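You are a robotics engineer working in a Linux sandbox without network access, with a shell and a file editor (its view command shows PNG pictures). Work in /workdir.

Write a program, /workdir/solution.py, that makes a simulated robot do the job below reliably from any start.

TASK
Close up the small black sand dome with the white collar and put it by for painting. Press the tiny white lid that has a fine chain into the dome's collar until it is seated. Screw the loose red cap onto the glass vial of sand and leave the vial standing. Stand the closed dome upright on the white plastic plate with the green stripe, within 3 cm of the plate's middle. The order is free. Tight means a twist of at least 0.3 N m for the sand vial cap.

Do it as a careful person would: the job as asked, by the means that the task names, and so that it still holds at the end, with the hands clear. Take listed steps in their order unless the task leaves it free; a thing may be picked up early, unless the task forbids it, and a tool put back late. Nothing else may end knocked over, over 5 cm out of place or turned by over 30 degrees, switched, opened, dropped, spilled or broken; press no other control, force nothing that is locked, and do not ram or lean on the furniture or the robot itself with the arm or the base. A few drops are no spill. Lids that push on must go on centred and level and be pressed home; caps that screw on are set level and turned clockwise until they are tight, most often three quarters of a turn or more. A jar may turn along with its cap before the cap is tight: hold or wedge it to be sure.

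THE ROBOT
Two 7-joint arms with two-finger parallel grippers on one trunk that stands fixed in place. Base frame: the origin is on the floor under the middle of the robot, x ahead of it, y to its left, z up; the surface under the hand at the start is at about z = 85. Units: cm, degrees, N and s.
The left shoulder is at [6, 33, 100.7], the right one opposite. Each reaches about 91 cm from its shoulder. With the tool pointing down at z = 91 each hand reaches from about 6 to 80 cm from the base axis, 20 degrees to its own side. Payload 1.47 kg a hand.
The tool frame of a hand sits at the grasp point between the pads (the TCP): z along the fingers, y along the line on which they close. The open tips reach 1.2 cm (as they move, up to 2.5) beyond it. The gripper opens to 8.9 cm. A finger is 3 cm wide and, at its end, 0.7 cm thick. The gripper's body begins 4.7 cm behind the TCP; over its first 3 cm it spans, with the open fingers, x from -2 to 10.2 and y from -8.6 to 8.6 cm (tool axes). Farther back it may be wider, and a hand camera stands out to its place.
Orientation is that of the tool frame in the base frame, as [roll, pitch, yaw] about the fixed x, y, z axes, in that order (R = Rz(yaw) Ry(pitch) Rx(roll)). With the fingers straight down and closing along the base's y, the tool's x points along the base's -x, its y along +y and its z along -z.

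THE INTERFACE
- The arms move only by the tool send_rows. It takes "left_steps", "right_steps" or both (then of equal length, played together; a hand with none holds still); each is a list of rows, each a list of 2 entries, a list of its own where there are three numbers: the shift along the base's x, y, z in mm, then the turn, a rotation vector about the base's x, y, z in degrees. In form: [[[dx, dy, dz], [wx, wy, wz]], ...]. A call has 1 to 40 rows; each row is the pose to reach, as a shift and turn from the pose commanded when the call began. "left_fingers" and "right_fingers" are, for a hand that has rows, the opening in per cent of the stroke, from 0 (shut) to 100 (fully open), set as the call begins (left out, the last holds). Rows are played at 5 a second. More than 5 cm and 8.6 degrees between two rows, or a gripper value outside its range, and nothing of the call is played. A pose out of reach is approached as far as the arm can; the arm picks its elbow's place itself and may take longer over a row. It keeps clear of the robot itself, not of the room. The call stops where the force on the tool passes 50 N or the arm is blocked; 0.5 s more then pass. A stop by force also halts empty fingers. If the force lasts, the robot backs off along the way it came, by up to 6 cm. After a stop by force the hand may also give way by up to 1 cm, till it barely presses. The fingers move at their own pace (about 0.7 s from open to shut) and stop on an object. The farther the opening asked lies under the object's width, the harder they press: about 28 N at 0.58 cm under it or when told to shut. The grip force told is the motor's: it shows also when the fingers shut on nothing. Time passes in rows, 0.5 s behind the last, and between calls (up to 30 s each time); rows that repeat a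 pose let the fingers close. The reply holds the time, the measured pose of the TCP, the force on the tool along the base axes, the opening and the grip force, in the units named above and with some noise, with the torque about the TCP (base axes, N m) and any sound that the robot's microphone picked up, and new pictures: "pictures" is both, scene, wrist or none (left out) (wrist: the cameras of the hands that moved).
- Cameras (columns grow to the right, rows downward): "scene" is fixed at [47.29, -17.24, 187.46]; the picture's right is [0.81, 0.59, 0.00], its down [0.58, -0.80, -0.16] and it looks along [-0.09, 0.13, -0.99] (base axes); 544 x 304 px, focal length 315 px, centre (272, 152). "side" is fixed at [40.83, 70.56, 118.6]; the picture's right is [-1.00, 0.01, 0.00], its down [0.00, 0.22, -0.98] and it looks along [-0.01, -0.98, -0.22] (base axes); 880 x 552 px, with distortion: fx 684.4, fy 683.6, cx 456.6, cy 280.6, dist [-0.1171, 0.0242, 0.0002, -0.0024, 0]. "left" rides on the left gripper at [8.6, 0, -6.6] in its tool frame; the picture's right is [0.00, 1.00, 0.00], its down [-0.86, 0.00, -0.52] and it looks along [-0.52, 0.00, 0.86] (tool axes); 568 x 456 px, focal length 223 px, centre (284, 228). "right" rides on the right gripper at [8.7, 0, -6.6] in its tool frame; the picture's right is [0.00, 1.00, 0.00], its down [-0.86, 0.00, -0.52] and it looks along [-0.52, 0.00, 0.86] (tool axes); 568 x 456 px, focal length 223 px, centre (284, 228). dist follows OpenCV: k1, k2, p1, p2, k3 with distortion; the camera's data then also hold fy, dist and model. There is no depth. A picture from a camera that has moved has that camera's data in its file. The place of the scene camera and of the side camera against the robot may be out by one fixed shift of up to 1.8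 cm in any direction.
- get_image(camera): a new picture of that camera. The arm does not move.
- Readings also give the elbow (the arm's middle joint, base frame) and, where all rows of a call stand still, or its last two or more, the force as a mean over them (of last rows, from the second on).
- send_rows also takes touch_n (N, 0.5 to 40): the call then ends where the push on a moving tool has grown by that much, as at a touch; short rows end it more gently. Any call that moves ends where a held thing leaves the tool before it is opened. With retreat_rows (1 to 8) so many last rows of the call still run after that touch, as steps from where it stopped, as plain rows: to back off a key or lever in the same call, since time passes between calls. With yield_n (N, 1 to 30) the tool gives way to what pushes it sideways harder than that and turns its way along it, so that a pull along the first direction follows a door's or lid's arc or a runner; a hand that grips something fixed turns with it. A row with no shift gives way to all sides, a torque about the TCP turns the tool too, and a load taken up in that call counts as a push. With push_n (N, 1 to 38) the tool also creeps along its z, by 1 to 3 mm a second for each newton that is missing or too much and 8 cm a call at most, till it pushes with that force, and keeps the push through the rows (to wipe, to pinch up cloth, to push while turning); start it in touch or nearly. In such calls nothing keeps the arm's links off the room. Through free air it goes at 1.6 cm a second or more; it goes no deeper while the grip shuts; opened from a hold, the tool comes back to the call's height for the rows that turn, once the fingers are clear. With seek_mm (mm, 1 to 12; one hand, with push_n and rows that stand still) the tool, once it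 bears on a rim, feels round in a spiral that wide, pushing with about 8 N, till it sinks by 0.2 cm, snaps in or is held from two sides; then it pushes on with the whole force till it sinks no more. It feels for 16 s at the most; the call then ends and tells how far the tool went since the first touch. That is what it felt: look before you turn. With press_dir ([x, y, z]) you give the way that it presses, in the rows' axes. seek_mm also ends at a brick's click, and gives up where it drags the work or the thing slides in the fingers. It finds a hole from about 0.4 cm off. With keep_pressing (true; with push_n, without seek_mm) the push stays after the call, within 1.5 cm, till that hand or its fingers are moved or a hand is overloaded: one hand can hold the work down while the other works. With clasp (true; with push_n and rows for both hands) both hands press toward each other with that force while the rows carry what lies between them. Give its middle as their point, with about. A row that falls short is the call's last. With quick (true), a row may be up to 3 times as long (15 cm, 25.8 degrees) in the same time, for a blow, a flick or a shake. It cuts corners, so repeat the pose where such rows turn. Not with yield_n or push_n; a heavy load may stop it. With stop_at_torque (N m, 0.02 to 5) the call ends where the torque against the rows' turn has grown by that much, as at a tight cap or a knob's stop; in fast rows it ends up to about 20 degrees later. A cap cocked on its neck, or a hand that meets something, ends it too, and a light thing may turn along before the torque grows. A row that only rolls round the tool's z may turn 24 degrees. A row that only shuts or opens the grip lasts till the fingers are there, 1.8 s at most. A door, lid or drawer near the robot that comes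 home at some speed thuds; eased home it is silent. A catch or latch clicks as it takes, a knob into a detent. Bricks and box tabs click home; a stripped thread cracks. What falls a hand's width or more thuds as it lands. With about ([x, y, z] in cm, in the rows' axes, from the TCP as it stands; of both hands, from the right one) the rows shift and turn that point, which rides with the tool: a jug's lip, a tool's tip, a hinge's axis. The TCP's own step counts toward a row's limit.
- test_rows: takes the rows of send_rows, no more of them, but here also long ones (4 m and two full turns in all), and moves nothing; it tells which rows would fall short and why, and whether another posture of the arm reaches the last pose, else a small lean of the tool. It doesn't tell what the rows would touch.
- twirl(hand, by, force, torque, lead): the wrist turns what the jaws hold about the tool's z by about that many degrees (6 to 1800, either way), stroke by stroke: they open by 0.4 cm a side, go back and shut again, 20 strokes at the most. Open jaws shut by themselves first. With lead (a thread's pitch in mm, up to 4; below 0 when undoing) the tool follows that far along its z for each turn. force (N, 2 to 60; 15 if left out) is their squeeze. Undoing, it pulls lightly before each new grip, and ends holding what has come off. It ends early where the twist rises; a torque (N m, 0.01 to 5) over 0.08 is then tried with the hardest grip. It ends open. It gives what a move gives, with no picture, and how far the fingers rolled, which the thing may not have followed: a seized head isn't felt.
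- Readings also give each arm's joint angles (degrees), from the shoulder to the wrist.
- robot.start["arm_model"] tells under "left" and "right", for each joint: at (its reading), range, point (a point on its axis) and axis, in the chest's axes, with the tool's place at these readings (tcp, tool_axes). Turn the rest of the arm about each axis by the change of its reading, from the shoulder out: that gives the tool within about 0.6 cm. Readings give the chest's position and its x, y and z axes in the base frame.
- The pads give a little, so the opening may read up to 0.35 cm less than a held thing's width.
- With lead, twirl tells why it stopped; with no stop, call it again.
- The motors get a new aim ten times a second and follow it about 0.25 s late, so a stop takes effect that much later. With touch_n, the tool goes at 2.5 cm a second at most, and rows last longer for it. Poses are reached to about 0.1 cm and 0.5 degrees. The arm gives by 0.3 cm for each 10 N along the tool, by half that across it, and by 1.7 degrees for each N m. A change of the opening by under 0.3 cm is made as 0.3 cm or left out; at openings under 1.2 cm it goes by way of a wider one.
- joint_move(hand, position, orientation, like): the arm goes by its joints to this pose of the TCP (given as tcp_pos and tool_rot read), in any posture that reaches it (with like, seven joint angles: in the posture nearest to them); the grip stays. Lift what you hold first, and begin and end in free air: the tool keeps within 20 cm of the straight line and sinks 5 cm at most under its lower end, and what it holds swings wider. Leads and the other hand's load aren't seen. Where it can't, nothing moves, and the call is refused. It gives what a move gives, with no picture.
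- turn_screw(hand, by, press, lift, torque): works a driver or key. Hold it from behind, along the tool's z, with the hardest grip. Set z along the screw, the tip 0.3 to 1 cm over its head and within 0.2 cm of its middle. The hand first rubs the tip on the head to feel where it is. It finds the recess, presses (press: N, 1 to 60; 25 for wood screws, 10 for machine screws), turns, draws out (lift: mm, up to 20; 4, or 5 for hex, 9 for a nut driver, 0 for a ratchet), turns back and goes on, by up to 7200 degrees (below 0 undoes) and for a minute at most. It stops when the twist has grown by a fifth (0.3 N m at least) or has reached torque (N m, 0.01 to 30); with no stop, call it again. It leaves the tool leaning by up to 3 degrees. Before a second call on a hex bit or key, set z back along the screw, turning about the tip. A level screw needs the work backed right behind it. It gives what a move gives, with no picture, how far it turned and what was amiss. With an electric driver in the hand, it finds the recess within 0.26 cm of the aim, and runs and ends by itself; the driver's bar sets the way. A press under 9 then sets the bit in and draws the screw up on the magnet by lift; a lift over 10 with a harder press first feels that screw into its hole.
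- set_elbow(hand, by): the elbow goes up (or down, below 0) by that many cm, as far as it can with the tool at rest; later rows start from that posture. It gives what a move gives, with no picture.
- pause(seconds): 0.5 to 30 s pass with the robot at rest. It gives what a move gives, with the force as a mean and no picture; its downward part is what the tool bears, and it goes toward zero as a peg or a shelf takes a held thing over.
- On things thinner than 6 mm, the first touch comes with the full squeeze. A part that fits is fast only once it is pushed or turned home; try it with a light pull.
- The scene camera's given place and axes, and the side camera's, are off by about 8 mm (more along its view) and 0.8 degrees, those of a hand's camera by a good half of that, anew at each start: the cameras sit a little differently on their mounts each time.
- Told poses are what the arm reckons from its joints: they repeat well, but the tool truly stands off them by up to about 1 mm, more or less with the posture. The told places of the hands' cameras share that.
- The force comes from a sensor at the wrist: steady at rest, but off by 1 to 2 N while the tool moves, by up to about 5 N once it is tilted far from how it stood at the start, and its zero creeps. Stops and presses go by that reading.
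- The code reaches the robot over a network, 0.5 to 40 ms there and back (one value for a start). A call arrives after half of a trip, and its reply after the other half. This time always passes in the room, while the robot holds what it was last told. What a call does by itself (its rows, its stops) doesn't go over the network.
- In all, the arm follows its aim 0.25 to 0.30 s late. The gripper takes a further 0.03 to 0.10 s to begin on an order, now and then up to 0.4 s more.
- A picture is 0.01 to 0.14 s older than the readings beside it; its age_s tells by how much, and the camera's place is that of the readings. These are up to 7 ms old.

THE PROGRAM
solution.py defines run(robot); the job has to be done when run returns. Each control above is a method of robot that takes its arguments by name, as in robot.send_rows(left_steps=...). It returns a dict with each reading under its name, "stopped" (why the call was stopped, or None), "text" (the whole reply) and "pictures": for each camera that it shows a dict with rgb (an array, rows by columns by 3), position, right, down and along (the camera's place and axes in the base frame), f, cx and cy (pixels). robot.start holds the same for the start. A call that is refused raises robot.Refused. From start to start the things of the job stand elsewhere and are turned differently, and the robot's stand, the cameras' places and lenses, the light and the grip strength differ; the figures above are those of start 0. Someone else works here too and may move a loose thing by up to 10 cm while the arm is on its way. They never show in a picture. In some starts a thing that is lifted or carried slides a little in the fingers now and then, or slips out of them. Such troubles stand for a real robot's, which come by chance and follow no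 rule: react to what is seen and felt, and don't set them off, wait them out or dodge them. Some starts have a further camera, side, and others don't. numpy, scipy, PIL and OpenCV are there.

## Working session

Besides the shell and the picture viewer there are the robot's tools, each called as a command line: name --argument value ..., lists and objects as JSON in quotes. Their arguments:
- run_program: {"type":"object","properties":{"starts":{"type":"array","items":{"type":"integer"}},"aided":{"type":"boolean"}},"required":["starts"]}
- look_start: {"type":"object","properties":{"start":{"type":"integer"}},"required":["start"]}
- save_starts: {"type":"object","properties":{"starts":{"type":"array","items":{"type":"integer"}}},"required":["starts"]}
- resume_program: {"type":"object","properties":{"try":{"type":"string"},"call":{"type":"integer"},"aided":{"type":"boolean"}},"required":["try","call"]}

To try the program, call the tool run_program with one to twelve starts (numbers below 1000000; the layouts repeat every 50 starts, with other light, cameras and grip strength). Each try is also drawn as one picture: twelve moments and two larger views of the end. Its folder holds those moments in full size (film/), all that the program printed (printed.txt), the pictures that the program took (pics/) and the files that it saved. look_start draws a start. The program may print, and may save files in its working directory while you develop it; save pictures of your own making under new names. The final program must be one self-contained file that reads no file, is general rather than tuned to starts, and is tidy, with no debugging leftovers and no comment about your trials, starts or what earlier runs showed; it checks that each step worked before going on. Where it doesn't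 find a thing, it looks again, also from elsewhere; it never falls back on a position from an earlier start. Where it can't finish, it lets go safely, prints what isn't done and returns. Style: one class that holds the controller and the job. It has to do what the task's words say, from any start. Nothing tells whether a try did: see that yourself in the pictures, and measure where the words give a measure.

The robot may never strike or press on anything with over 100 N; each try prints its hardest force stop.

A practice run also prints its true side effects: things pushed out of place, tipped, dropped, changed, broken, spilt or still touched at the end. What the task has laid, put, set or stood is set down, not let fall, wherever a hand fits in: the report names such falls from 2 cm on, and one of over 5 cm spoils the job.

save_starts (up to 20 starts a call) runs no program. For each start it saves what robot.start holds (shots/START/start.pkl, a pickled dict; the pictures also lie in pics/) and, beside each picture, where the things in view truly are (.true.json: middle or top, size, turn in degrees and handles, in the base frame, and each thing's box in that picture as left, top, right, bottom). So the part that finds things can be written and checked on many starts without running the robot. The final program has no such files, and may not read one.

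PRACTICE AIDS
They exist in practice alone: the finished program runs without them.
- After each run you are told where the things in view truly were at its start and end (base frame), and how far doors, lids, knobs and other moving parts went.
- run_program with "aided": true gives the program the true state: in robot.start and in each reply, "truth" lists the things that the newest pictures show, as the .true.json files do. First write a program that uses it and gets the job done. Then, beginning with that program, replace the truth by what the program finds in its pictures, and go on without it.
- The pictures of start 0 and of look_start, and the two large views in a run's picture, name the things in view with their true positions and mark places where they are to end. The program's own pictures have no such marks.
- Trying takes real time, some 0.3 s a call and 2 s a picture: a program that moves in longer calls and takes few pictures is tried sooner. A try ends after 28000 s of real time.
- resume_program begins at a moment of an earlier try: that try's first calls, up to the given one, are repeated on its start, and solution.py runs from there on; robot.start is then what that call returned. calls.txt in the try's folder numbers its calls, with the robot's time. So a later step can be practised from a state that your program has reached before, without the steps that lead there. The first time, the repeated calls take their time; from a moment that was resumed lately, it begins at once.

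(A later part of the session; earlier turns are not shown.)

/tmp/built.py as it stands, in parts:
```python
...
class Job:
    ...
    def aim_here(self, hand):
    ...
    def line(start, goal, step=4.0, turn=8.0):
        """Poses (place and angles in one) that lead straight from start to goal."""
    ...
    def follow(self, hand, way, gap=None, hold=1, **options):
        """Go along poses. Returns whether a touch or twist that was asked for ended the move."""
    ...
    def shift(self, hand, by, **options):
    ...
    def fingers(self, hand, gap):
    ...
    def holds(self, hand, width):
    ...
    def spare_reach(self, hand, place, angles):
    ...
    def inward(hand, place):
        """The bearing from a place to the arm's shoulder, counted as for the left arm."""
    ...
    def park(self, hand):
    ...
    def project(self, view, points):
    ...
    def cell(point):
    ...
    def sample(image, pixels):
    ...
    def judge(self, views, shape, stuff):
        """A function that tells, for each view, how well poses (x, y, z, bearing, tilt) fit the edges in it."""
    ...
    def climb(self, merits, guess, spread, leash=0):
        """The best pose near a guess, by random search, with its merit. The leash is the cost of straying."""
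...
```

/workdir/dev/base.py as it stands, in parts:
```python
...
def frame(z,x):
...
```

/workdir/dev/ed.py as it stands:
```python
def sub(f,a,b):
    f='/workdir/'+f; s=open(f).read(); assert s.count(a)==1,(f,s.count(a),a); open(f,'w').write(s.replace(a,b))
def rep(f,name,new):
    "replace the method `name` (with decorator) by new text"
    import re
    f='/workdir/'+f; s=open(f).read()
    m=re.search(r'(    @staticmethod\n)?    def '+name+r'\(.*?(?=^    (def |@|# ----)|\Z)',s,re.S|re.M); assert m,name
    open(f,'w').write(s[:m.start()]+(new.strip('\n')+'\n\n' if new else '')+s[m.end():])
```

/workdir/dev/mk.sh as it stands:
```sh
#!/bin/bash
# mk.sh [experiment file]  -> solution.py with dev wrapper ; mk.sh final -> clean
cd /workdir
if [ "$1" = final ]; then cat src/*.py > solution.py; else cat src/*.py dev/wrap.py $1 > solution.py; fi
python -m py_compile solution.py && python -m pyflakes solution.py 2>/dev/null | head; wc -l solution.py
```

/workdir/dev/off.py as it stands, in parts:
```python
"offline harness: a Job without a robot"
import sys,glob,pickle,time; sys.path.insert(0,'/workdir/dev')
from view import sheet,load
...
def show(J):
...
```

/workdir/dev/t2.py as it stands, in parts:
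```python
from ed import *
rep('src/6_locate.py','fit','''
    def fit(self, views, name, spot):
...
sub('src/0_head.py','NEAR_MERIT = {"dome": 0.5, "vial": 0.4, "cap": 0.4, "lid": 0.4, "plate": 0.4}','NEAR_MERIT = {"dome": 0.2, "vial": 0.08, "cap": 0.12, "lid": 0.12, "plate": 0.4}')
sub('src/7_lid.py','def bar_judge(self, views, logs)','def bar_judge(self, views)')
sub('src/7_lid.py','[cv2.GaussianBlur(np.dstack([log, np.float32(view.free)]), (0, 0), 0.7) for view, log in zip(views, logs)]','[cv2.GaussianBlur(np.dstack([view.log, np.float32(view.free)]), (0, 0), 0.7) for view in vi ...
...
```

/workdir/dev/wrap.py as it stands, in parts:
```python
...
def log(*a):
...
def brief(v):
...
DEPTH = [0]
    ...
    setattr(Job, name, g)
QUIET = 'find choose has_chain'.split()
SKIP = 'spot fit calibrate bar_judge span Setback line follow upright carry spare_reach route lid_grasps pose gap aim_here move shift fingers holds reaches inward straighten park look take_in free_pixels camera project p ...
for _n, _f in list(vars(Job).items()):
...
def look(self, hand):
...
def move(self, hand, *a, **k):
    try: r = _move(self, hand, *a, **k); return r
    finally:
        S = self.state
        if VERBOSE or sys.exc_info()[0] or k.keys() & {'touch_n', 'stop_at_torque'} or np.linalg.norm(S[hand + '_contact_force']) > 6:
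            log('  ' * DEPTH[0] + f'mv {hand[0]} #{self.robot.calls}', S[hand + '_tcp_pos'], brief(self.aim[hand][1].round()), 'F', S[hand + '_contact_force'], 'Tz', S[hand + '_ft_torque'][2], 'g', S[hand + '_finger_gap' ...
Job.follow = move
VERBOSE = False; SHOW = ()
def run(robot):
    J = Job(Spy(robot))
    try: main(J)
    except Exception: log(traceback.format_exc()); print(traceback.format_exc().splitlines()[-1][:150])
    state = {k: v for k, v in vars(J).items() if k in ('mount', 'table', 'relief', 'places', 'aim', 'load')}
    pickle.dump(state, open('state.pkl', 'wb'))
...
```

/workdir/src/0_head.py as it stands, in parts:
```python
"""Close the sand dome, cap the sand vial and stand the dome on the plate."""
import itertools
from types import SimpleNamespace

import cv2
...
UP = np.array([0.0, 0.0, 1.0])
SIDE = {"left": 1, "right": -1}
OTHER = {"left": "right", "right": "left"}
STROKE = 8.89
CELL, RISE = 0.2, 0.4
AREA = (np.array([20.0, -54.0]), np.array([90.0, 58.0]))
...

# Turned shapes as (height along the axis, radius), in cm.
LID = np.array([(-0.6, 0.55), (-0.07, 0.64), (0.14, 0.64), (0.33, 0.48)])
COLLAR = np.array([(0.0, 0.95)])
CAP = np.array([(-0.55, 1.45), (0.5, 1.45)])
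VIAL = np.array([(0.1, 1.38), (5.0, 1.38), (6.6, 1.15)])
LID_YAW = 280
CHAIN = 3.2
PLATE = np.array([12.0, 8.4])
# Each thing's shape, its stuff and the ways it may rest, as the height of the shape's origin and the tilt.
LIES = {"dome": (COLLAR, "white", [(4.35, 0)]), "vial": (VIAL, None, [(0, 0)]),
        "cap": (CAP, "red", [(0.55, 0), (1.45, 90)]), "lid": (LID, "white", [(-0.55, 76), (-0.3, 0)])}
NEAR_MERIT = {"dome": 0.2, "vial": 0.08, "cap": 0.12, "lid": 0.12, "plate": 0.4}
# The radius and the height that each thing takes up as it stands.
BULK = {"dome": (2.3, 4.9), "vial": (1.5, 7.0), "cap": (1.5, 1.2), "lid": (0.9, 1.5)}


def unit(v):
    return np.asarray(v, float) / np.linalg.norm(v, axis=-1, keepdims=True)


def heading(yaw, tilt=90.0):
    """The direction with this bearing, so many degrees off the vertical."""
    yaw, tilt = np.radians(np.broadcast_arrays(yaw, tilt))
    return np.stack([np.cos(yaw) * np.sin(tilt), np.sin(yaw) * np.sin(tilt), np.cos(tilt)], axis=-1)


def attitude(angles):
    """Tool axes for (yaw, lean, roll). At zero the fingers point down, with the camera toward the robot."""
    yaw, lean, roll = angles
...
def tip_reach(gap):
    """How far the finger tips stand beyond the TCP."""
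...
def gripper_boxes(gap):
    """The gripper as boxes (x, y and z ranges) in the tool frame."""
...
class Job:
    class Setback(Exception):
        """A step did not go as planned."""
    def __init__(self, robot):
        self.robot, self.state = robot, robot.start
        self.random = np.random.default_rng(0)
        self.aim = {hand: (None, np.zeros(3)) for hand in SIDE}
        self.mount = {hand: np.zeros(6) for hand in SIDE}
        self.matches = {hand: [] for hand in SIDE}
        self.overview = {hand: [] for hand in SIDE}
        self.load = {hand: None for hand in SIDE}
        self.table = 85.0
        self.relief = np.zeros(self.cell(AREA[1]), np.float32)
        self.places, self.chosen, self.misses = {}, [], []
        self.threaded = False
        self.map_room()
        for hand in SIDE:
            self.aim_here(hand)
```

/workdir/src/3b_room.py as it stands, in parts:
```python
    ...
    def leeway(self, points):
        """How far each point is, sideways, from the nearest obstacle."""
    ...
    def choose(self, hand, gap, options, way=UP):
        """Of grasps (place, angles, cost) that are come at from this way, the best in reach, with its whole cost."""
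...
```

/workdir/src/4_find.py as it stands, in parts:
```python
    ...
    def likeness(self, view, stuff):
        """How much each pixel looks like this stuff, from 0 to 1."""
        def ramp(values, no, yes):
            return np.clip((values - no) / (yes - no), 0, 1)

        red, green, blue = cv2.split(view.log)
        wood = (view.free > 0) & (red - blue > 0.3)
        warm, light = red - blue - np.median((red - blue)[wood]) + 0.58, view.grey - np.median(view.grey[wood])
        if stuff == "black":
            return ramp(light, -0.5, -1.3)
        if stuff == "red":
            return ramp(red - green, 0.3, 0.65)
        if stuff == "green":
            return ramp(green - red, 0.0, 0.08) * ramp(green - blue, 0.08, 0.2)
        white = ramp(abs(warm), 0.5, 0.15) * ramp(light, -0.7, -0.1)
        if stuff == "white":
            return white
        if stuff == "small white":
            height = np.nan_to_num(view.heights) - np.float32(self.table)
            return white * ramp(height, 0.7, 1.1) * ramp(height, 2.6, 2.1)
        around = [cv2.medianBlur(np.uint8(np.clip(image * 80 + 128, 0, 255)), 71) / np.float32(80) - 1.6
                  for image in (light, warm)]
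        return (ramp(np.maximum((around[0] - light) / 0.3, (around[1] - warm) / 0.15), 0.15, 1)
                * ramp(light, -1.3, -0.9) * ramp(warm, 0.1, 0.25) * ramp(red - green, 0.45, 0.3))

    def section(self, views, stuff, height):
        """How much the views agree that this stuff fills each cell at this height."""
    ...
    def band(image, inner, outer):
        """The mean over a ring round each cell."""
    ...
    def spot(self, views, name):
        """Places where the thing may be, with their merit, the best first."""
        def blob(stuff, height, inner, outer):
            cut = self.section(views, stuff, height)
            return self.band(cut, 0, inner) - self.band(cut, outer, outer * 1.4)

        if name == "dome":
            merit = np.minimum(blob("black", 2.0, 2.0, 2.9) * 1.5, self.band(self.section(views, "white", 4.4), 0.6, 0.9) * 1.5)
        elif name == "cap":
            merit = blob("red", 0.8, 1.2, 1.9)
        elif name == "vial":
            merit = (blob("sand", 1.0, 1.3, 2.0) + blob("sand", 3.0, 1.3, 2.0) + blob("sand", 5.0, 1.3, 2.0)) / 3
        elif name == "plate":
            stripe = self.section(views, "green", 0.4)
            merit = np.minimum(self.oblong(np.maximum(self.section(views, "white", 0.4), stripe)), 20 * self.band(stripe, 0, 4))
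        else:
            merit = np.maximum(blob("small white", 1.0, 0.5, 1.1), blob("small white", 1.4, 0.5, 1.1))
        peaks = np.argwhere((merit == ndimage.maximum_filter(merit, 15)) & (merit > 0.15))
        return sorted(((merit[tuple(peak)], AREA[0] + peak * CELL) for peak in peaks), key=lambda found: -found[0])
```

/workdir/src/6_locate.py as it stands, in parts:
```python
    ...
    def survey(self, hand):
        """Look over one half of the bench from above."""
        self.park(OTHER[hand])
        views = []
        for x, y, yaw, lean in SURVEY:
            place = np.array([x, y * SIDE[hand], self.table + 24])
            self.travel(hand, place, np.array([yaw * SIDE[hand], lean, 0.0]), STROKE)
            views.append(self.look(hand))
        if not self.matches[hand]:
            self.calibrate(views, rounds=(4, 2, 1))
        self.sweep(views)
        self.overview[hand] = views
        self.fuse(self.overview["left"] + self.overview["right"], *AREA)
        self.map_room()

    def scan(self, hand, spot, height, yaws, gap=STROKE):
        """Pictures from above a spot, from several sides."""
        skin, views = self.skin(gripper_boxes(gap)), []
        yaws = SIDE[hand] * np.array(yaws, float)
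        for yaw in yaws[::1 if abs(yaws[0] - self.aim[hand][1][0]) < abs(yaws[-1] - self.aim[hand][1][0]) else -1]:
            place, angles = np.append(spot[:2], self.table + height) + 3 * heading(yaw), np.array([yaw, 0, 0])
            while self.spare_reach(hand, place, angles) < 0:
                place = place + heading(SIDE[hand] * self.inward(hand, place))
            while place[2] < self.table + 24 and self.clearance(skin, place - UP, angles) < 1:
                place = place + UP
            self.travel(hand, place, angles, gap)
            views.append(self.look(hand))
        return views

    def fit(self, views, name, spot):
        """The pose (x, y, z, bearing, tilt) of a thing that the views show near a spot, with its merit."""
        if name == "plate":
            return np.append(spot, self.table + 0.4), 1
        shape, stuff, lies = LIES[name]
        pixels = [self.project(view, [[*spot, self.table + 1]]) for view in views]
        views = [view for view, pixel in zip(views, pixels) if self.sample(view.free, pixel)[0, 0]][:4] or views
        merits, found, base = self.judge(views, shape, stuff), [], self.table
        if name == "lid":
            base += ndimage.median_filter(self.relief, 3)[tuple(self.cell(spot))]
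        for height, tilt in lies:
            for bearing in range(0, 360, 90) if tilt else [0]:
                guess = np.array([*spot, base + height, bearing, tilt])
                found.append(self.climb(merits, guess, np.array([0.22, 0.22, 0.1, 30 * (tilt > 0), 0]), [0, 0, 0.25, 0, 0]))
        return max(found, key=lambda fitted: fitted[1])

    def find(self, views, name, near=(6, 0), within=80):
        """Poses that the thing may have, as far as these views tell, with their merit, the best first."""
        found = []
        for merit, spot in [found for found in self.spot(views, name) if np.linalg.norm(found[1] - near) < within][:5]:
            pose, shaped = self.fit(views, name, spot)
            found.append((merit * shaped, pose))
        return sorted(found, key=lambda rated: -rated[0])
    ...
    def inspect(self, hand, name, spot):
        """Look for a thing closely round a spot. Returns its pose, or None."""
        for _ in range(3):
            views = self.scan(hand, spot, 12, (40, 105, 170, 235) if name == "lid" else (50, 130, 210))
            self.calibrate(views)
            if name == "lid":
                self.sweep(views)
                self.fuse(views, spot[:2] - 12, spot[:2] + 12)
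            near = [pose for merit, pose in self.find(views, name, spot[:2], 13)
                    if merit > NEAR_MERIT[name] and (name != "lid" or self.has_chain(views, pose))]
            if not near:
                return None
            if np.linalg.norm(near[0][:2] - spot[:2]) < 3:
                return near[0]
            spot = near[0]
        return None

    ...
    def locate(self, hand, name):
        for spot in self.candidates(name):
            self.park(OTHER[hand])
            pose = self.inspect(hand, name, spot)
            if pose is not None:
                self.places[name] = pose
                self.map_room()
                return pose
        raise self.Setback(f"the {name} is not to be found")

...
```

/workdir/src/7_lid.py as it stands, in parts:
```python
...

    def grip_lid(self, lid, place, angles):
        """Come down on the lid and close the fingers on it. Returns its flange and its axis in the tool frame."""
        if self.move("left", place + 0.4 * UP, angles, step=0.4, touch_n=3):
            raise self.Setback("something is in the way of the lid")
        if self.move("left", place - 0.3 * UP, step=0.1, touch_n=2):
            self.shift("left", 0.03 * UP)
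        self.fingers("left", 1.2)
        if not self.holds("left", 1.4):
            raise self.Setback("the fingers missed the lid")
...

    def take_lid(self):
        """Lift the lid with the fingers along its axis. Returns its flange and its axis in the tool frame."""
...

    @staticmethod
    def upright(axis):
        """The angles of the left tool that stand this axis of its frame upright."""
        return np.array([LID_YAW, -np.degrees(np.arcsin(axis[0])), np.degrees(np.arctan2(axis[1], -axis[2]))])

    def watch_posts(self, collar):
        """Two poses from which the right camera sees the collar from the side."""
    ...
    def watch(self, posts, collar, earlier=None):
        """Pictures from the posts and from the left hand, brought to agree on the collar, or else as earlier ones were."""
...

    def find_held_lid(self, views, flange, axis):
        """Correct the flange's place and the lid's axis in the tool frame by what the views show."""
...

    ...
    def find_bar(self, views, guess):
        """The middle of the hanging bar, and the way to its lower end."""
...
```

View /workdir/start0/pics/000_scene.png

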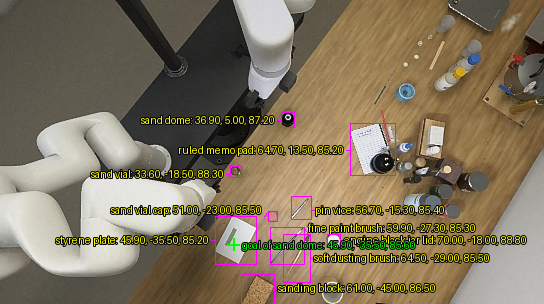

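```bash
cd /workdir; cp -r src /workdir/dev/src_bak1; cat > /tmp/e.py <<'EOF'
import sys; sys.path.insert(0,'/workdir/dev')
from ed import *
s=open('/workdir/src/0_head.py').read()
a=s.index('# Turned shapes as'); b=s.index('def unit(v)')
s=s[:a]+'''# Turned shapes as (height along the axis, radius), in cm.
LID = np.array([(-0.66, 0.56), (0.0, 0.74), (0.25, 0.61), (0.39, 0.32)])
COLLAR = np.array([(0.0, 0.95)])
CAP = np.array([(-0.55, 1.45), (0.5, 1.45)])
VIAL = np.array([(0.1, 1.38), (5.0, 1.38), (6.6, 1.15)])
PLATE = np.array([12.0, 8.4])

# lies: the ways a thing may rest, as the shape to fit, its stuff, the height of its origin and its tilt;
# merit: the least fit that is believed; hang: how far it reaches below its origin when carried;
# depth: how far the finger tips go past its origin.
Thing = namedtuple("Thing", "lies merit width height hang depth")
THINGS = {
    "dome": Thing([(COLLAR, "white", 4.35, 0), (COLLAR, "white", 4.75, 0)], 0.2, 4.5, 4.9, 4.35, 3.75),
    "vial": Thing([(VIAL, None, 0, 0), (CAP + [6.6, 0], "red", 0, 0)], 0.08, 2.8, 7.4, 0, -4.0),
    "cap": Thing([(CAP, "red", 0.55, 0), (CAP, "red", 1.45, 90)], 0.12, 2.9, 1.2, 1.5, 0.42),
    "lid": Thing([(LID, "white", -0.55, 76), (LID, "white", -0.35, 145)], 0.12, 1.4, 1.5, 3.7, 0.6),
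    "plate": Thing([], 0.4, 0, 0, 0, 0)}
CHAIN = 3.2  # from the lid's flange to the middle of the bar at the chain's end
PLUG = 0.68  # from the lid's flange to its lower face
LID_YAW = 280  # of the left tool while the right camera watches the lid
# Two ways for the bar through the collar: along the bar in half lengths, height, and cm a row.
THREADING = [[(-0.95, 1, 0.3), (-0.95, 0.1, 0.15), (0.65, 0.1, 0.06), (0, -0.5, 0.08), (0, -1.6, 0.15)],
             [(-0.75, 1, 0.3), (-0.75, 0.22, 0.15), (0.5, 0.22, 0.05), (0, -0.5, 0.08), (0, -1.6, 0.15)]]
PITCH = 0.4
TWIST = 0.38


'''+s[b:]
s=s.replace('import itertools\n','import itertools\nfrom collections import namedtuple\n')
s=s.replace('''        self.load = {hand: None for hand in SIDE}
''','''        self.held = {hand: None for hand in SIDE}
''').replace('''        self.places, self.chosen, self.misses = {}, [], []
        self.threaded = False
''','''        self.places, self.views, self.chosen, self.misses = {}, [], [], []
        self.threaded = self.seated = self.tight = self.upset = False
''')
open('/workdir/src/0_head.py','w').write(s)

rep('src/3b_room.py','map_room','''
    def round_about(self, name, margin):
        """The cells that a thing covers where it was last seen."""
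        spots = AREA[0] + np.stack(np.indices(self.relief.shape), axis=-1) * CELL
        return np.linalg.norm(spots - self.places[name][:2], axis=2) < THINGS[name].width / 2 + margin

    def note(self, name, pose):
        """Keep where a thing is now, and clear the relief where it was."""
        if name in self.places:
            self.relief[self.round_about(name, 0.7)] = 0
        self.places[name] = pose
        self.map_room()

    def map_room(self, without=(), floor=0.0):
        """Work out, level by level, how far each cell is from whatever stands there, but for some things."""
        relief = cv2.morphologyEx(self.relief, cv2.MORPH_OPEN, np.ones((2, 2), np.uint8))
        relief = cv2.morphologyEx(relief, cv2.MORPH_CLOSE, np.ones((5, 5), np.uint8))
        for name in self.places:
            relief[self.round_about(name, 0.7)] = 0
        for name in self.places.keys() - set(without) - {held.name for held in self.held.values() if held}:
            relief = np.maximum(relief, self.round_about(name, 0.1) * THINGS[name].height)
        self.room = []
        for height in np.arange(0, 22, RISE):
            solid = np.uint8(relief > max(height - RISE, floor + 0.4))
            self.room.append(np.minimum(cv2.distanceTransform(1 - solid, cv2.DIST_L2, 5), 50)
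                             - cv2.distanceTransform(solid, cv2.DIST_L2, 3).clip(0, 50))
        self.room = np.array(self.room) * np.float32(CELL)
''')
rep('src/3b_room.py','clearance','''
    def clearance(self, hand, skin, place, angles):
        """The least leeway of the gripper and of the underside of what it holds."""
        points, held = skin @ attitude(angles).T, self.held[hand]
        if held:
            thing = THINGS[held.name]
            under = heading(np.arange(0, 360, 20)) * thing.width / 2 - thing.hang * UP
            points = np.vstack([points, attitude(angles) @ held.spot + under])
        return self.leeway(points + place).min()
''')
rep('src/3b_room.py','route','''
    def route(self, hand, start, goal, z, bend, step):
        """Poses up to z, across and down. The tool swings round only while it hangs down, and stays in reach."""
        ends = [np.concatenate([end[:2], [max(end[2], z)], end[3:]]) for end in (start, goal)]
        between = [part * ends[1] + (1 - part) * ends[0] for part in (0.3, 0.7)]
        for pose, end in zip(between, ends):
            pose[:3] += bend * heading(np.degrees(np.arctan2(*(goal - start)[1::-1])) + 90)
            if abs(goal[3] - start[3]) > 65:
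                pose[3:] = end[3], *np.clip(end[4:], -20, 20)
        way = np.vstack([self.line(*pair, step) for pair in itertools.pairwise([start, ends[0], *between, ends[1], goal])])
        for pose in way[:-1]:
            pose[:3] += heading(SIDE[hand] * self.inward(hand, pose)) * max(0, -self.spare_reach(hand, pose[:3], pose[3:]))
        return way
''')
rep('src/3b_room.py','travel','''
    def travel(self, hand, place, angles, gap=None):
        """Go to a pose through free air, no higher than need be; a load goes round things rather than over them."""
        gap, bends, step = (None, (0, 6, -6, 12, -12), 2.0) if self.held[hand] else (gap, (0,), 3.5)
        skin = self.skin(gripper_boxes(max(self.gap(hand), gap or 0)))
        start, goal = np.concatenate(self.aim[hand]), np.concatenate([place, angles])
        for z, bend in itertools.product(np.arange(min(start[2], goal[2], self.table + 28), self.table + 29), bends):
            level = [pose for pose in self.route(hand, start, goal, z, bend, 1.5) if pose[2] > z - 0.01]
            room = [self.clearance(hand, skin, pose[:3] - UP, pose[3:]) for pose in level]
            if min(room) > min(1.5, room[0] - 0.1, room[-1] - 0.1) > 0 and (not bend or np.min(level, axis=0)[0] > 33):
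                break
        else:
            bend = 0
        self.follow(hand, self.route(hand, start, goal, z, bend, step), gap)
        if abs(self.state[hand + "_joint angles"][2]) > 40:
            self.state = self.robot.set_elbow(hand=hand, by=25)
''')
sub('src/4_find.py','''        white = ramp(abs(warm), 0.5''','''        if stuff == "wood":
            return ramp(abs(warm - 0.58), 0.25, 0.12) * ramp(abs(light), 0.5, 0.25)
        white = ramp(abs(warm), 0.5''')
sub('src/4_find.py','''            merit = (blob("sand", 1.0, 1.3, 2.0) + blob("sand", 3.0, 1.3, 2.0) + blob("sand", 5.0, 1.3, 2.0)) / 3
''','''            merit = np.maximum(sum(blob("sand", height, 1.3, 2.0) for height in (1, 3, 5)) / 3, blob("red", 6.9, 1.2, 1.9))
''')
sub('src/6_locate.py','self.clearance(skin, place - UP, angles)','self.clearance(hand, skin, place - UP, angles)')
sub('src/6_locate.py','''            views.append(self.look(hand))
        return views
''','''            views.append(self.look(hand))
        self.views = views
        return views
''')
rep('src/6_locate.py','fit','''
    def fit(self, views, name, spot):
        """The pose (x, y, z, bearing, tilt) of a thing that the views show near a spot, with its merit."""
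        if name == "plate":
            return np.append(spot, self.table + 0.4), 1
        pixels = [self.project(view, [[*spot, self.table + 1]]) for view in views]
        views = [view for view, pixel in zip(views, pixels) if self.sample(view.free, pixel)[0, 0]][:4] or views
        found, base = [], self.table
        if name == "lid":
            base += ndimage.median_filter(self.relief, 3)[tuple(self.cell(spot))]
        for shape, stuff, height, tilt in THINGS[name].lies:
            merits = self.judge(views, shape, stuff)
            for bearing in range(0, 360, 90) if tilt else [0]:
                guess = np.array([*spot, base + height, bearing, tilt])
                found.append(self.climb(merits, guess, np.array([0.22, 0.22, 0.1, 30 * (tilt > 0), 0]), [0, 0, 0.25, 0, 0]))
        return max(found, key=lambda fitted: fitted[1])

    def shows(self, point, stuff):
        """Whether the last close views show this stuff round a point."""
        ring = point + 0.25 * heading(np.arange(0, 360, 30))
        return np.median([self.sample(self.likeness(view, stuff), self.project(view, ring)) for view in self.views]) > 0.5
''')
sub('src/6_locate.py','NEAR_MERIT[name]','THINGS[name].merit')
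sub('src/6_locate.py','''                self.places[name] = pose
                self.map_room()
                return pose''','''                self.note(name, pose)
                return pose''')
sub('src/6_locate.py','''                self.places[name] = pose
        self.map_room()
''','''                self.note(name, pose)

''')
EOF
python /tmp/e.py
cat > src/6b_pick.py <<'EOF'
    # ---- picking up and setting down ----

    def grasps(self, hand, thing, pose, floor, yaws):
        """Grasps across a thing's axis, with the fingers as nearly along it as the surface under it allows."""
        for yaw in yaws:
            ahead, aside, up = heading(pose[3] - yaw, pose[4])
            slope, skew = (np.degrees(np.arctan2(ahead, up)) + 150) % 360 - 150, np.degrees(np.arcsin(aside))
            for lean in {np.clip(-slope, -62, 30), *((-40, 0) if pose[4] > 40 else ())} if abs(skew) < 19 else ():
                angles, cant = np.array([yaw, lean, 0.0]), abs(slope + lean)
                out, _, down = heading(0, abs(lean))
                corner = np.clip(1.5 - (pose[2] - self.table - floor - thing.depth * down) / max(out, 0.01), 0, 1.05)
                spot = [np.sign(lean) * corner, 0, tip_reach(thing.width) - thing.depth]
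                awkward = abs(SIDE[hand] * yaw - self.inward(hand, pose)) / 200
                yield pose[:3] - attitude(angles) @ spot, angles, 0.04 * skew ** 2 + cant / 20 + 5 * (cant > 22) + awkward

    def confirm(self, hand, name, pose):
        """Make sure, just before the fingers go round it, that a thing still stands where it stood."""
        view = self.look(hand)
        found = [self.climb(self.judge([view], shape, stuff), pose, np.array([0.1, 0.1, 0.1, 0, 0]), [0.3, 0.3, 0.3, 0, 0])[1]
                 for shape, stuff, _, _ in THINGS[name].lies]
        if max(found) < 0.15:
            raise self.Setback(f"the {name} has been moved")

    def pick(self, hand, name, pose, under=None, yaws=None):
        """Close the fingers on a thing, which may rest on another. Keeps where it is in the tool frame."""
        thing = THINGS[name]._replace(depth=0.37) if under == "dome" else THINGS[name]
        gap, floor = 1.4 * thing.width, pose[2] - 0.7 - self.table if name == "lid" and not under else 0
        self.map_room((name, under), floor)
        place, angles, _ = self.choose(hand, gap, self.grasps(hand, thing, pose, floor, yaws or SIDE[hand] * np.arange(20, 290, 3)))
        if place is None:
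            raise self.Setback(f"the {name} is out of reach")
        self.map_room(floor=floor)
        self.travel(hand, place + (thing.depth + 2.5) * UP * (thing.depth > 2) + 4 * UP * (thing.depth <= 2), angles, gap)
        if thing.height > 4:
            self.confirm(hand, name, pose)
        if self.move(hand, place + 0.4 * UP, step=0.4, touch_n=3):
            raise self.Setback(f"something is in the way of the {name}")
        if self.move(hand, place - 0.3 * UP * (angles[1] < -45), step=0.1, touch_n=2):
            self.shift(hand, 0.03 * UP)
        self.fingers(hand, thing.width - (0.2 if name == "lid" else 0.5))
        if not self.holds(hand, thing.width):
            raise self.Setback(f"the fingers missed the {name}")
        place, axes = self.pose(hand)
        self.held[hand] = SimpleNamespace(name=name, spot=(pose[:3] - place) @ axes * [1, 0, 1],
                                          axis=heading(pose[3], pose[4]) @ axes, free=under != "dome")
        self.map_room(floor=floor)
        return self.held[hand]

    def take(self, hand, name):
        """Lift a thing off the bench, with the fingers along its axis; if need be, lay it down better first."""
        for _ in range(5):
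            held = self.pick(hand, name, self.locate(hand, name))
            self.shift(hand, (4.5 if name == "lid" else 1.5) * UP, step=0.4)
            if held.axis[2] < -0.87:
                return held
            self.lay(hand, self.free_spots(hand))
        raise self.Setback(f"the {name} does not lie so that it can be taken")

    def free_spots(self, hand):
        """Bare places on the bench, each with a cost for the way there and for what stands near."""
        bare = self.band(self.section(self.overview["left"] + self.overview["right"], "wood", 0), 0, 5)[::15, ::15]
        spots = np.array([[*AREA[0] + cell * 15 * CELL, self.table] for cell in np.argwhere(bare > 0.8)]).reshape(-1, 3)
        costs = (np.linalg.norm(spots - self.aim[hand][0], axis=1) / 15 - self.leeway(spots).clip(0, 9) / 1.5
                 + np.linalg.norm(spots[:, :2] - [48, 12 * SIDE[hand]], axis=1) / 10)
        return [(spots[k], costs[k]) for k in np.argsort(costs)[:6]]

    def lay(self, hand, spots):
        """Set the held thing down at one of these spots, as nearly the way it should rest as the hand can turn it."""
        held, options = self.held[hand], []
        cant, hang = np.degrees(np.arctan2(-held.axis[0], -held.axis[2])), THINGS[held.name].hang
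        ways = [(90, 76), (270, -76)] if held.name == "lid" else [(SIDE[hand] * yaw, 0) for yaw in range(20, 290, 10)]
        for (spot, cost), (yaw, slope) in itertools.product(spots, ways):
            angles = np.array([yaw, np.clip(cant - slope, -62, 30), 0])
            cost += abs(cant - slope - angles[1]) / 10 + abs(yaw - self.aim[hand][1][0]) / 200
            options.append((spot + hang * UP - attitude(angles) @ held.spot, angles, cost))
        place, angles, _ = self.choose(hand, 1.4 * THINGS[held.name].width, options)
        if place is None:
            raise self.Setback(f"there is no place for the {held.name}")
        trail = heading(90) * 0.6 * (held.name == "lid")
        self.travel(hand, place + 1.5 * UP - 4 * trail, angles)
        if not self.shift(hand, 6 * (trail - UP), step=0.15, touch_n=3):
            raise self.Setback(f"the {held.name} found nothing to rest on")
        self.let_go(hand)

    def let_go(self, hand):
        """Open the fingers and draw them back along their length."""
        held, (place, axes) = self.held[hand], self.pose(hand)
        self.fingers(hand, min(STROKE, max(self.gap(hand), THINGS[held.name].width if held else 0) + 1.1))
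        self.held[hand] = None
        if held:
            self.note(held.name, np.append(place + axes @ held.spot, [0, 0]))
        if place[2] < self.table + 18:
            self.shift(hand, -5 * axes[:, 2], step=0.7)

    def feel_in(self, hand, place, pitch):
        """Dab round a place with the held thing, till it sinks lower than it does on the rim."""
        aside = place + (0.2 + 1.5 * pitch) * attitude(self.aim[hand][1])[:, 1] * [1, 1, 0]
        self.move(hand, aside + 0.6 * UP, step=0.3)
        if not self.move(hand, aside - UP, step=0.06, touch_n=2):
            raise self.Setback("there is no rim to feel")
        rim = self.pose(hand)[0][2]
        offsets = [pitch * (a * heading(0) + b * heading(60)) for a, b in itertools.product(range(-3, 4), repeat=2)]
        for offset in sorted(offsets, key=np.linalg.norm)[:37]:
            here, there = np.concatenate(self.aim[hand]), np.concatenate([(place + offset)[:2], self.aim[hand][0][2:], self.aim[hand][1]])
            way = np.array([here, here, there, there, *[there] * 6])
            way[:, 2] = rim + np.array([0.25, 0.5, 0.5, 0.45, 0.3, 0.15, 0.05, -0.05, -0.11, -0.17])
            self.follow(hand, way, hold=2)
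            if self.pose(hand)[0][2] < rim - 0.08:
                return
        raise self.Setback("the opening was not found")

EOF
cat > /tmp/e.py <<'EOF'
import sys; sys.path.insert(0,'/workdir/dev')
from ed import *
f='src/7_lid.py'
for n in ('lid_grasps','grip_lid','take_lid'): rep(f,n,'')
rep(f,'upright','''
    @staticmethod
    def upright(axis, yaw):
        """The tool's angles that stand this axis of its frame upright."""
        return np.array([yaw, np.clip(-np.degrees(np.arcsin(axis[0])), -62, 45), np.degrees(np.arctan2(axis[1], abs(axis[2])))])
''')
rep(f,'find_held_lid','''
    def find_held_lid(self, views):
        """Correct where the lid is in the fingers by what the views show."""
        held, (place, axes) = self.held["left"], self.pose("left")
        x, y, z = axes @ held.axis
        guess = np.append(place + axes @ held.spot, np.degrees([np.arctan2(y, x), np.arccos(z)]))
        lid, _ = self.climb(self.judge(views, LID, None), guess, np.array([0.15, 0.15, 0.15, 120, 8]), [0.1, 0.1, 0.1, 0, 0])
        held.spot, held.axis = (lid[:3] - place) @ axes, heading(lid[3], lid[4]) @ axes
''')
open('/workdir/'+f,'a').write('''    def find_collar(self, views, collar):
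        return self.climb(self.judge(views, COLLAR, "white"), np.append(collar, [0, 0]),
                          np.array([0.2, 0.2, 0.2, 0, 0]), [0.1, 0.1, 0.1, 0, 0])[0][:3]

    def tug(self, over, collar):
        """Raise the lid bit by bit. Returns whether the chain stirs the dome, which shows that the bar is inside."""
        seen = []
        for height in (-1.2, *np.arange(-0.7, 0.6, 0.15)):
            self.move("left", over + height * UP, step=0.1, hold=3)
            view = self.look("right")
            seen.append(self.project(view, self.find_collar([view], collar)))
            if np.linalg.norm(seen[-1] - seen[0]) > 2.5:
                self.move("left", over - 1.2 * UP, step=0.08, hold=5)
                return True
        return False

    def thread_lid(self, collar):
        """Let the bar down through the collar, lower end first, and stand the lid on the collar's rim."""
        held, posts = self.held["left"], self.watch_posts(collar)
        angles = self.upright(held.axis, LID_YAW)
        over = collar + CHAIN * UP - attitude(angles) @ held.spot
        if held.free:
            self.travel("left", over + 2.2 * UP, angles)
        else:
            self.move("left", np.append(self.aim["left"][0][:2], over[2] - 1.4), step=0.2)
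            self.move("left", over - 1.2 * UP, angles, step=0.3, turn=5)
            views = self.watch(posts, collar)
            self.threaded = self.threaded or self.tug(over, collar)
        for path in THREADING[:1] * 2 + THREADING[1:] + THREADING:
            if self.threaded:
                return self.stand_lid(self.watch(posts, collar, views), collar)
            held.free = True
            self.move("left", over + 1.8 * UP, step=0.3, hold=25)
            views = self.watch(posts, collar)
            bar, low, _ = self.find_bar(views, collar + 1.8 * UP)
            over, way = self.aim["left"][0] + collar - bar, [np.concatenate(self.aim["left"])]
            for along, height, step in path:
                way.extend(self.line(way[-1], np.append(over + along * low * [1, 1, 0] + height * UP, angles), step))
            held.free = False
            self.follow("left", np.array(way[1:]), hold=15)
            self.threaded = self.tug(over, collar)
        if self.threaded:
            return self.stand_lid(self.watch(posts, collar, views), collar)
        held.free = True
        raise self.Setback("the bar does not go through the collar")

    def stand_lid(self, views, collar):
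        """Stand the lid on the collar, so far off its middle that it cannot tip into the hole."""
        collar = self.find_collar(views, collar)
        self.find_held_lid(views)
        held = self.held["left"]
        angles = self.upright(held.axis, LID_YAW)
        place = collar - 0.4 * heading(LID_YAW) + PLUG * UP - attitude(angles) @ held.spot
        self.move("left", place + 0.7 * UP, angles, step=0.2, turn=3)
        self.move("left", place - 0.4 * UP, step=0.05, touch_n=2)
        self.let_go("left")

    def examine_dome(self):
        """The collar's middle, and the lid's pose if it is on the dome or hangs from it."""
        dome = self.locate("left", "dome")
        views = self.scan("left", dome, 9.5, (40, 120, 200, 280))
        collar = self.fit(views, "dome", dome[:2])[0][:3]
        merits, rests = self.judge(views, LID, "white"), [(0.35, PLUG, 0), (0.2, 0.55, 25), (1.3, 0.3, 70), (2.2, -0.8, 120)]
        found = [self.climb(merits, np.append(collar + out * heading(bearing) + height * UP, [bearing, tilt]),
                            np.array([0.15, 0.15, 0.1, 30, 6]) * (1 + out), [0.02, 0.02, 0.2, 0, 0])
                 for (out, height, tilt), bearing in itertools.product(rests, range(0, 360, 60))]
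        lid, merit = max(found, key=lambda fitted: fitted[1])
        return collar, lid if merit > 0.2 else None

    def seat_lid(self, collar, lid):
        """Take the lid from above, feel it into the collar and press it home with the shut fingers."""
        held = self.pick("left", "lid", lid * [1, 1, 1, 1, abs(lid[4]) > 10], under="dome")
        angles = self.upright(held.axis, self.aim["left"][1][0])
        self.shift("left", 0.6 * UP, step=0.2)
        self.move("left", angles=angles, turn=4)
        self.feel_in("left", collar + PLUG * UP - attitude(angles) @ held.spot, 0.1)
        self.shift("left", -0.13 * UP)
        self.let_go("left")
        self.move("left", collar + 5 * UP, angles * [1, 0, 0], gap=0, hold=4)
        for force in (22, 32):
            self.move("left", collar + 3.9 * UP, step=0.4)
            self.move("left", collar, step=0.1, touch_n=force)
            self.move("left", collar + 3.9 * UP, step=0.4)
            self.move("left", collar + 2 * UP, step=0.08, touch_n=2)
            self.seated = 2.8 < self.pose("left")[0][2] - collar[2] < 3.25
            if self.seated:
                break
        self.move("left", collar + 8 * UP, step=1)

    def close_dome(self):
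        """One round of closing the dome, begun with a look at how far that has got. Returns whether it is closed."""
        self.locate("left", "vial")
        collar, lid = self.examine_dome()
        if self.seated and self.shows(collar + 0.4 * UP, "white"):
            return True
        if lid is None:
            self.take("left", "lid")
            self.threaded = False
        elif self.threaded and abs(lid[4]) < 35:
            self.seat_lid(collar, lid)
            return False
        else:
            self.pick("left", "lid", lid, under="dome")
        self.thread_lid(collar)
        return False

    def put_dome_by(self):
        """One round of standing the dome on the plate. Returns whether it stands there."""
        self.locate("right", "vial")
        plate, dome = self.locate("right", "plate"), self.locate("right", "dome")
        if np.linalg.norm(dome[:2] - plate[:2]) < 1.5:
            return True
        self.pick("right", "dome", dome)
        self.shift("right", 1.5 * UP, step=0.4)
        self.lay("right", [(plate, 0)])
        return False

''')
EOF
python /tmp/e.py
cat > src/8_vial.py <<'EOF'
    # ---- the vial ----

    def side_grasp(self, vial):
        """How the left hand can hold the vial from the side and leave the right wrist room to turn, with the cost."""
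        options = []
        for yaw in np.arange(203 - self.inward("right", vial), self.inward("left", vial) - 25, 3):
            angles = np.array([yaw, -75, 0])
            options.append((vial[:3] + 3.2 * UP - 1.6 * attitude(angles)[:, 2], angles, (140 - yaw) / 30))
        self.map_room(("vial", "cap"))
        grasp = self.choose("left", 4.5, options, way=None)
        self.map_room()
        return grasp

    def hold_vial(self, vial, place, angles):
        self.travel("left", place + 6 * heading(angles[0]), angles, 4.5)
        self.confirm("left", "vial", vial)
        if self.move("left", place, step=0.4, touch_n=3):
            raise self.Setback("something is in the way of the vial")
        self.fingers("left", 3.2)
        self.fingers("left", 0)
        if not self.holds("left", THINGS["vial"].width):
            raise self.Setback("the fingers missed the vial")

    def set_cap(self, vial, angles):
        """Feel the held cap onto the vial's neck and leave it there."""
        place = vial[:3] + 7.1 * UP - attitude(angles) @ self.held["right"].spot
        self.travel("right", place + 2 * UP, angles)
        self.feel_in("right", place, 0.2)
        self.held["right"].free = False
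        self.shift("right", -UP, step=0.08, touch_n=3)
        self.let_go("right")

    def examine_cap(self, vial, yaws):
        """The pose of the cap on the vial, as the right camera sees it."""
        views = []
        for yaw in yaws:
            self.move("right", vial[:3] + 12 * UP, np.array([yaw, 0, 0]), gap=6)
            views.append(self.look("right"))
        merits = self.judge(views, CAP, "red")
        found = [self.climb(merits, np.append(vial[:3] + 6.7 * UP, [bearing, 0]), np.array([0.2, 0.2, 0.2, 30, 5]))
                 for bearing in (0, 60, 120)]
        cap, merit = max(found, key=lambda fitted: fitted[1])
        if merit < 0.25:
            raise self.Setback("the cap is not on the vial")
        return cap

    def twist(self):
        return self.state["right_ft_torque"][2]

    def tighten(self, cap, first, last):
        """Turn the cap clockwise, in strokes between two yaws, till it is tight."""
        thing = THINGS["cap"]
        place = cap[:3] + (tip_reach(thing.width) - thing.depth) * UP
        self.move("right", place + 2 * UP, np.array([first, 0, 0]), gap=3.8)
        if self.move("right", place, step=0.2, touch_n=3):
            raise self.Setback("something is in the way of the cap")
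        for _ in range(int(700 / (first - last))):
            slack = self.twist()
            self.fingers("right", 0)
            if not self.holds("right", thing.width):
                raise self.Setback("the fingers missed the cap")
            if self.move("right", place - PITCH * (first - last) / 360 * UP, np.array([last, 0, 0]), turn=4, stop_at_torque=0.15):
                while self.twist() - slack < TWIST and self.aim["right"][1][0] > last - 4:
                    self.move("right", angles=self.aim["right"][1] - [1, 0, 0], hold=2)
            if self.twist() - slack >= TWIST:
                return
            place = place - PITCH * (first - self.aim["right"][1][0]) / 360 * UP
            self.fingers("right", 3.8)
            self.move("right", place, np.array([first, 0, 0]))
        raise self.Setback("the cap does not get tight")

    def cap_vial(self):
        """One round of capping the vial. Returns whether it stands there with its cap tight."""
        self.locate("left", "dome")
        vial = self.locate("left", "vial")
        capped = self.shows(vial[:3] + 7.1 * UP, "red")
        if capped and self.tight:
            return True
        place, angles, cost = self.side_grasp(vial)
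        if place is None:
            raise self.Setback("the vial cannot be held")
        middle = angles[0] - 360
        first, last = middle + 40, max(middle - 40, -150 - self.inward("right", vial))
        level = np.array([(first + last) / 2, 0, 0])
        if not capped:
            self.take("right", "cap")
            self.travel("right", vial[:3] - 15 * heading(middle) + 11 * UP, level)
        self.hold_vial(vial, place, angles)
        if not capped:
            self.set_cap(vial, level)
        else:
            self.travel("right", vial[:3] + 12 * UP, level)
        cap = self.examine_cap(vial, (last, level[0], first))
        self.tighten(cap, first, last)
        self.let_go("right")
        cap = self.examine_cap(vial, (last, level[0], first))
        self.tight = True
        self.park("right")
        self.let_go("left")
        return False

EOF
cat > src/9_run.py <<'EOF'
    # ---- the whole job ----

    def recover(self):
        """Free both hands: set down what can be carried, and let go of the rest where it is."""
        self.misses, self.chosen = self.misses + self.chosen, []
        for hand in ("right", "left"):
            held = self.held[hand]
            self.aim_here(hand)
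            if held and held.free and self.holds(hand, THINGS[held.name].width):
                held.free = False
                self.shift(hand, 1.5 * UP, step=0.4)
            else:
                self.let_go(hand)
        for hand in SIDE:
            if self.held[hand]:
                self.park(OTHER[hand])
                self.lay(hand, self.free_spots(hand))
        self.upset = False

    def insist(self, step, rounds):
        """Repeat a step, with a recovery after each setback, till it reports that its work is done."""
        for _ in range(rounds):
            try:
                if self.upset:
                    self.recover()
                if step():
                    return True
            except (self.Setback, self.robot.Refused) as trouble:
                print(f"Setback: {trouble}")
                self.upset = True
        return False

    def stand_clear(self):
        for hand in SIDE:
            self.park(hand)
        return True

    def run(self):
        self.insist(self.take_stock, 3)
        steps = [(self.cap_vial, "the vial's cap is not tight"), (self.close_dome, "the dome is not closed"),
                 (self.put_dome_by, "the dome does not stand on the plate")]
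        if "vial" not in self.places or self.side_grasp(self.places["vial"])[2] > 5:
            steps = steps[1:] + steps[:1]
        undone = [complaint for step, complaint in steps if not self.insist(step, 12)]
        self.insist(self.stand_clear, 3)
        print("Not done: " + "; ".join(undone) + "." if undone else "All done.")


def run(robot):
    Job(robot).run()
EOF
cat > /tmp/e.py <<'EOF'
import sys; sys.path.insert(0,'/workdir/dev')
from ed import *
sub('src/6_locate.py','''                self.note(name, pose)

''','''                self.note(name, pose)
        return True

''') if open('/workdir/src/6_locate.py').read().count('''                self.note(name, pose)

''')==1 else print('??')
sub('dev/wrap.py',"QUIET = 'find choose has_chain'.split()","QUIET = 'find choose has_chain shows climb2'.split()")
sub('dev/wrap.py',"SKIP = 'spot fit","SKIP = 'note round_about grasps twist find_collar insist run spot fit")
sub('dev/wrap.py',"'aim', 'load')","'aim')")
EOF
python /tmp/e.py; tail -12 src/6_locate.py; dev/mk.sh
```

```text
                return pose
        raise self.Setback(f"the {name} is not to be found")

    def take_stock(self):
        for hand in SIDE:
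            self.survey(hand)
        for name in ("dome", "vial", "cap", "plate"):
            for _, pose in self.find(self.overview["left"] + self.overview["right"], name)[:1]:
                self.note(name, pose)
        return True


1230 solution.py
```

```bash
cd /workdir; cat > /tmp/e.py <<'EOF'
import sys; sys.path.insert(0,'/workdir/dev')
from ed import *
sub('src/6b_pick.py','place + (thing.depth + 2.5) * UP * (thing.depth > 2) + 4 * UP * (thing.depth <= 2)','place + max(4, thing.depth + 2.5) * UP')
sub('dev/wrap.py','''VERBOSE = False''','''import builtins
def print(*a):
    log('PRINT', *a)
    if not str(a[0]).startswith('Setback'): builtins.print(*a)
_climb = Job.climb
def climb(self, *a, **k):
    r = _climb(self, *a, **k)
    if sys._getframe(1).f_code.co_name in CLIMBS or sys._getframe(2).f_code.co_name in CLIMBS: log('  ' * DEPTH[0] + 'climb', brief(r))
    return r
Job.climb = climb
CLIMBS = ('confirm', 'examine_cap', 'find_held_lid', 'find_collar', 'watch')
VERBOSE = False''')
sub('dev/wrap.py',"or k.keys() & {'touch_n', 'stop_at_torque'}","or k.keys() & {'touch_n', 'stop_at_torque'} or sys._getframe(1).f_code.co_name == 'feel_in' or sys._getframe(2).f_code.co_name == 'tighten'")
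EOF
python /tmp/e.py; dev/mk.sh
```

```text
1241 solution.py
```

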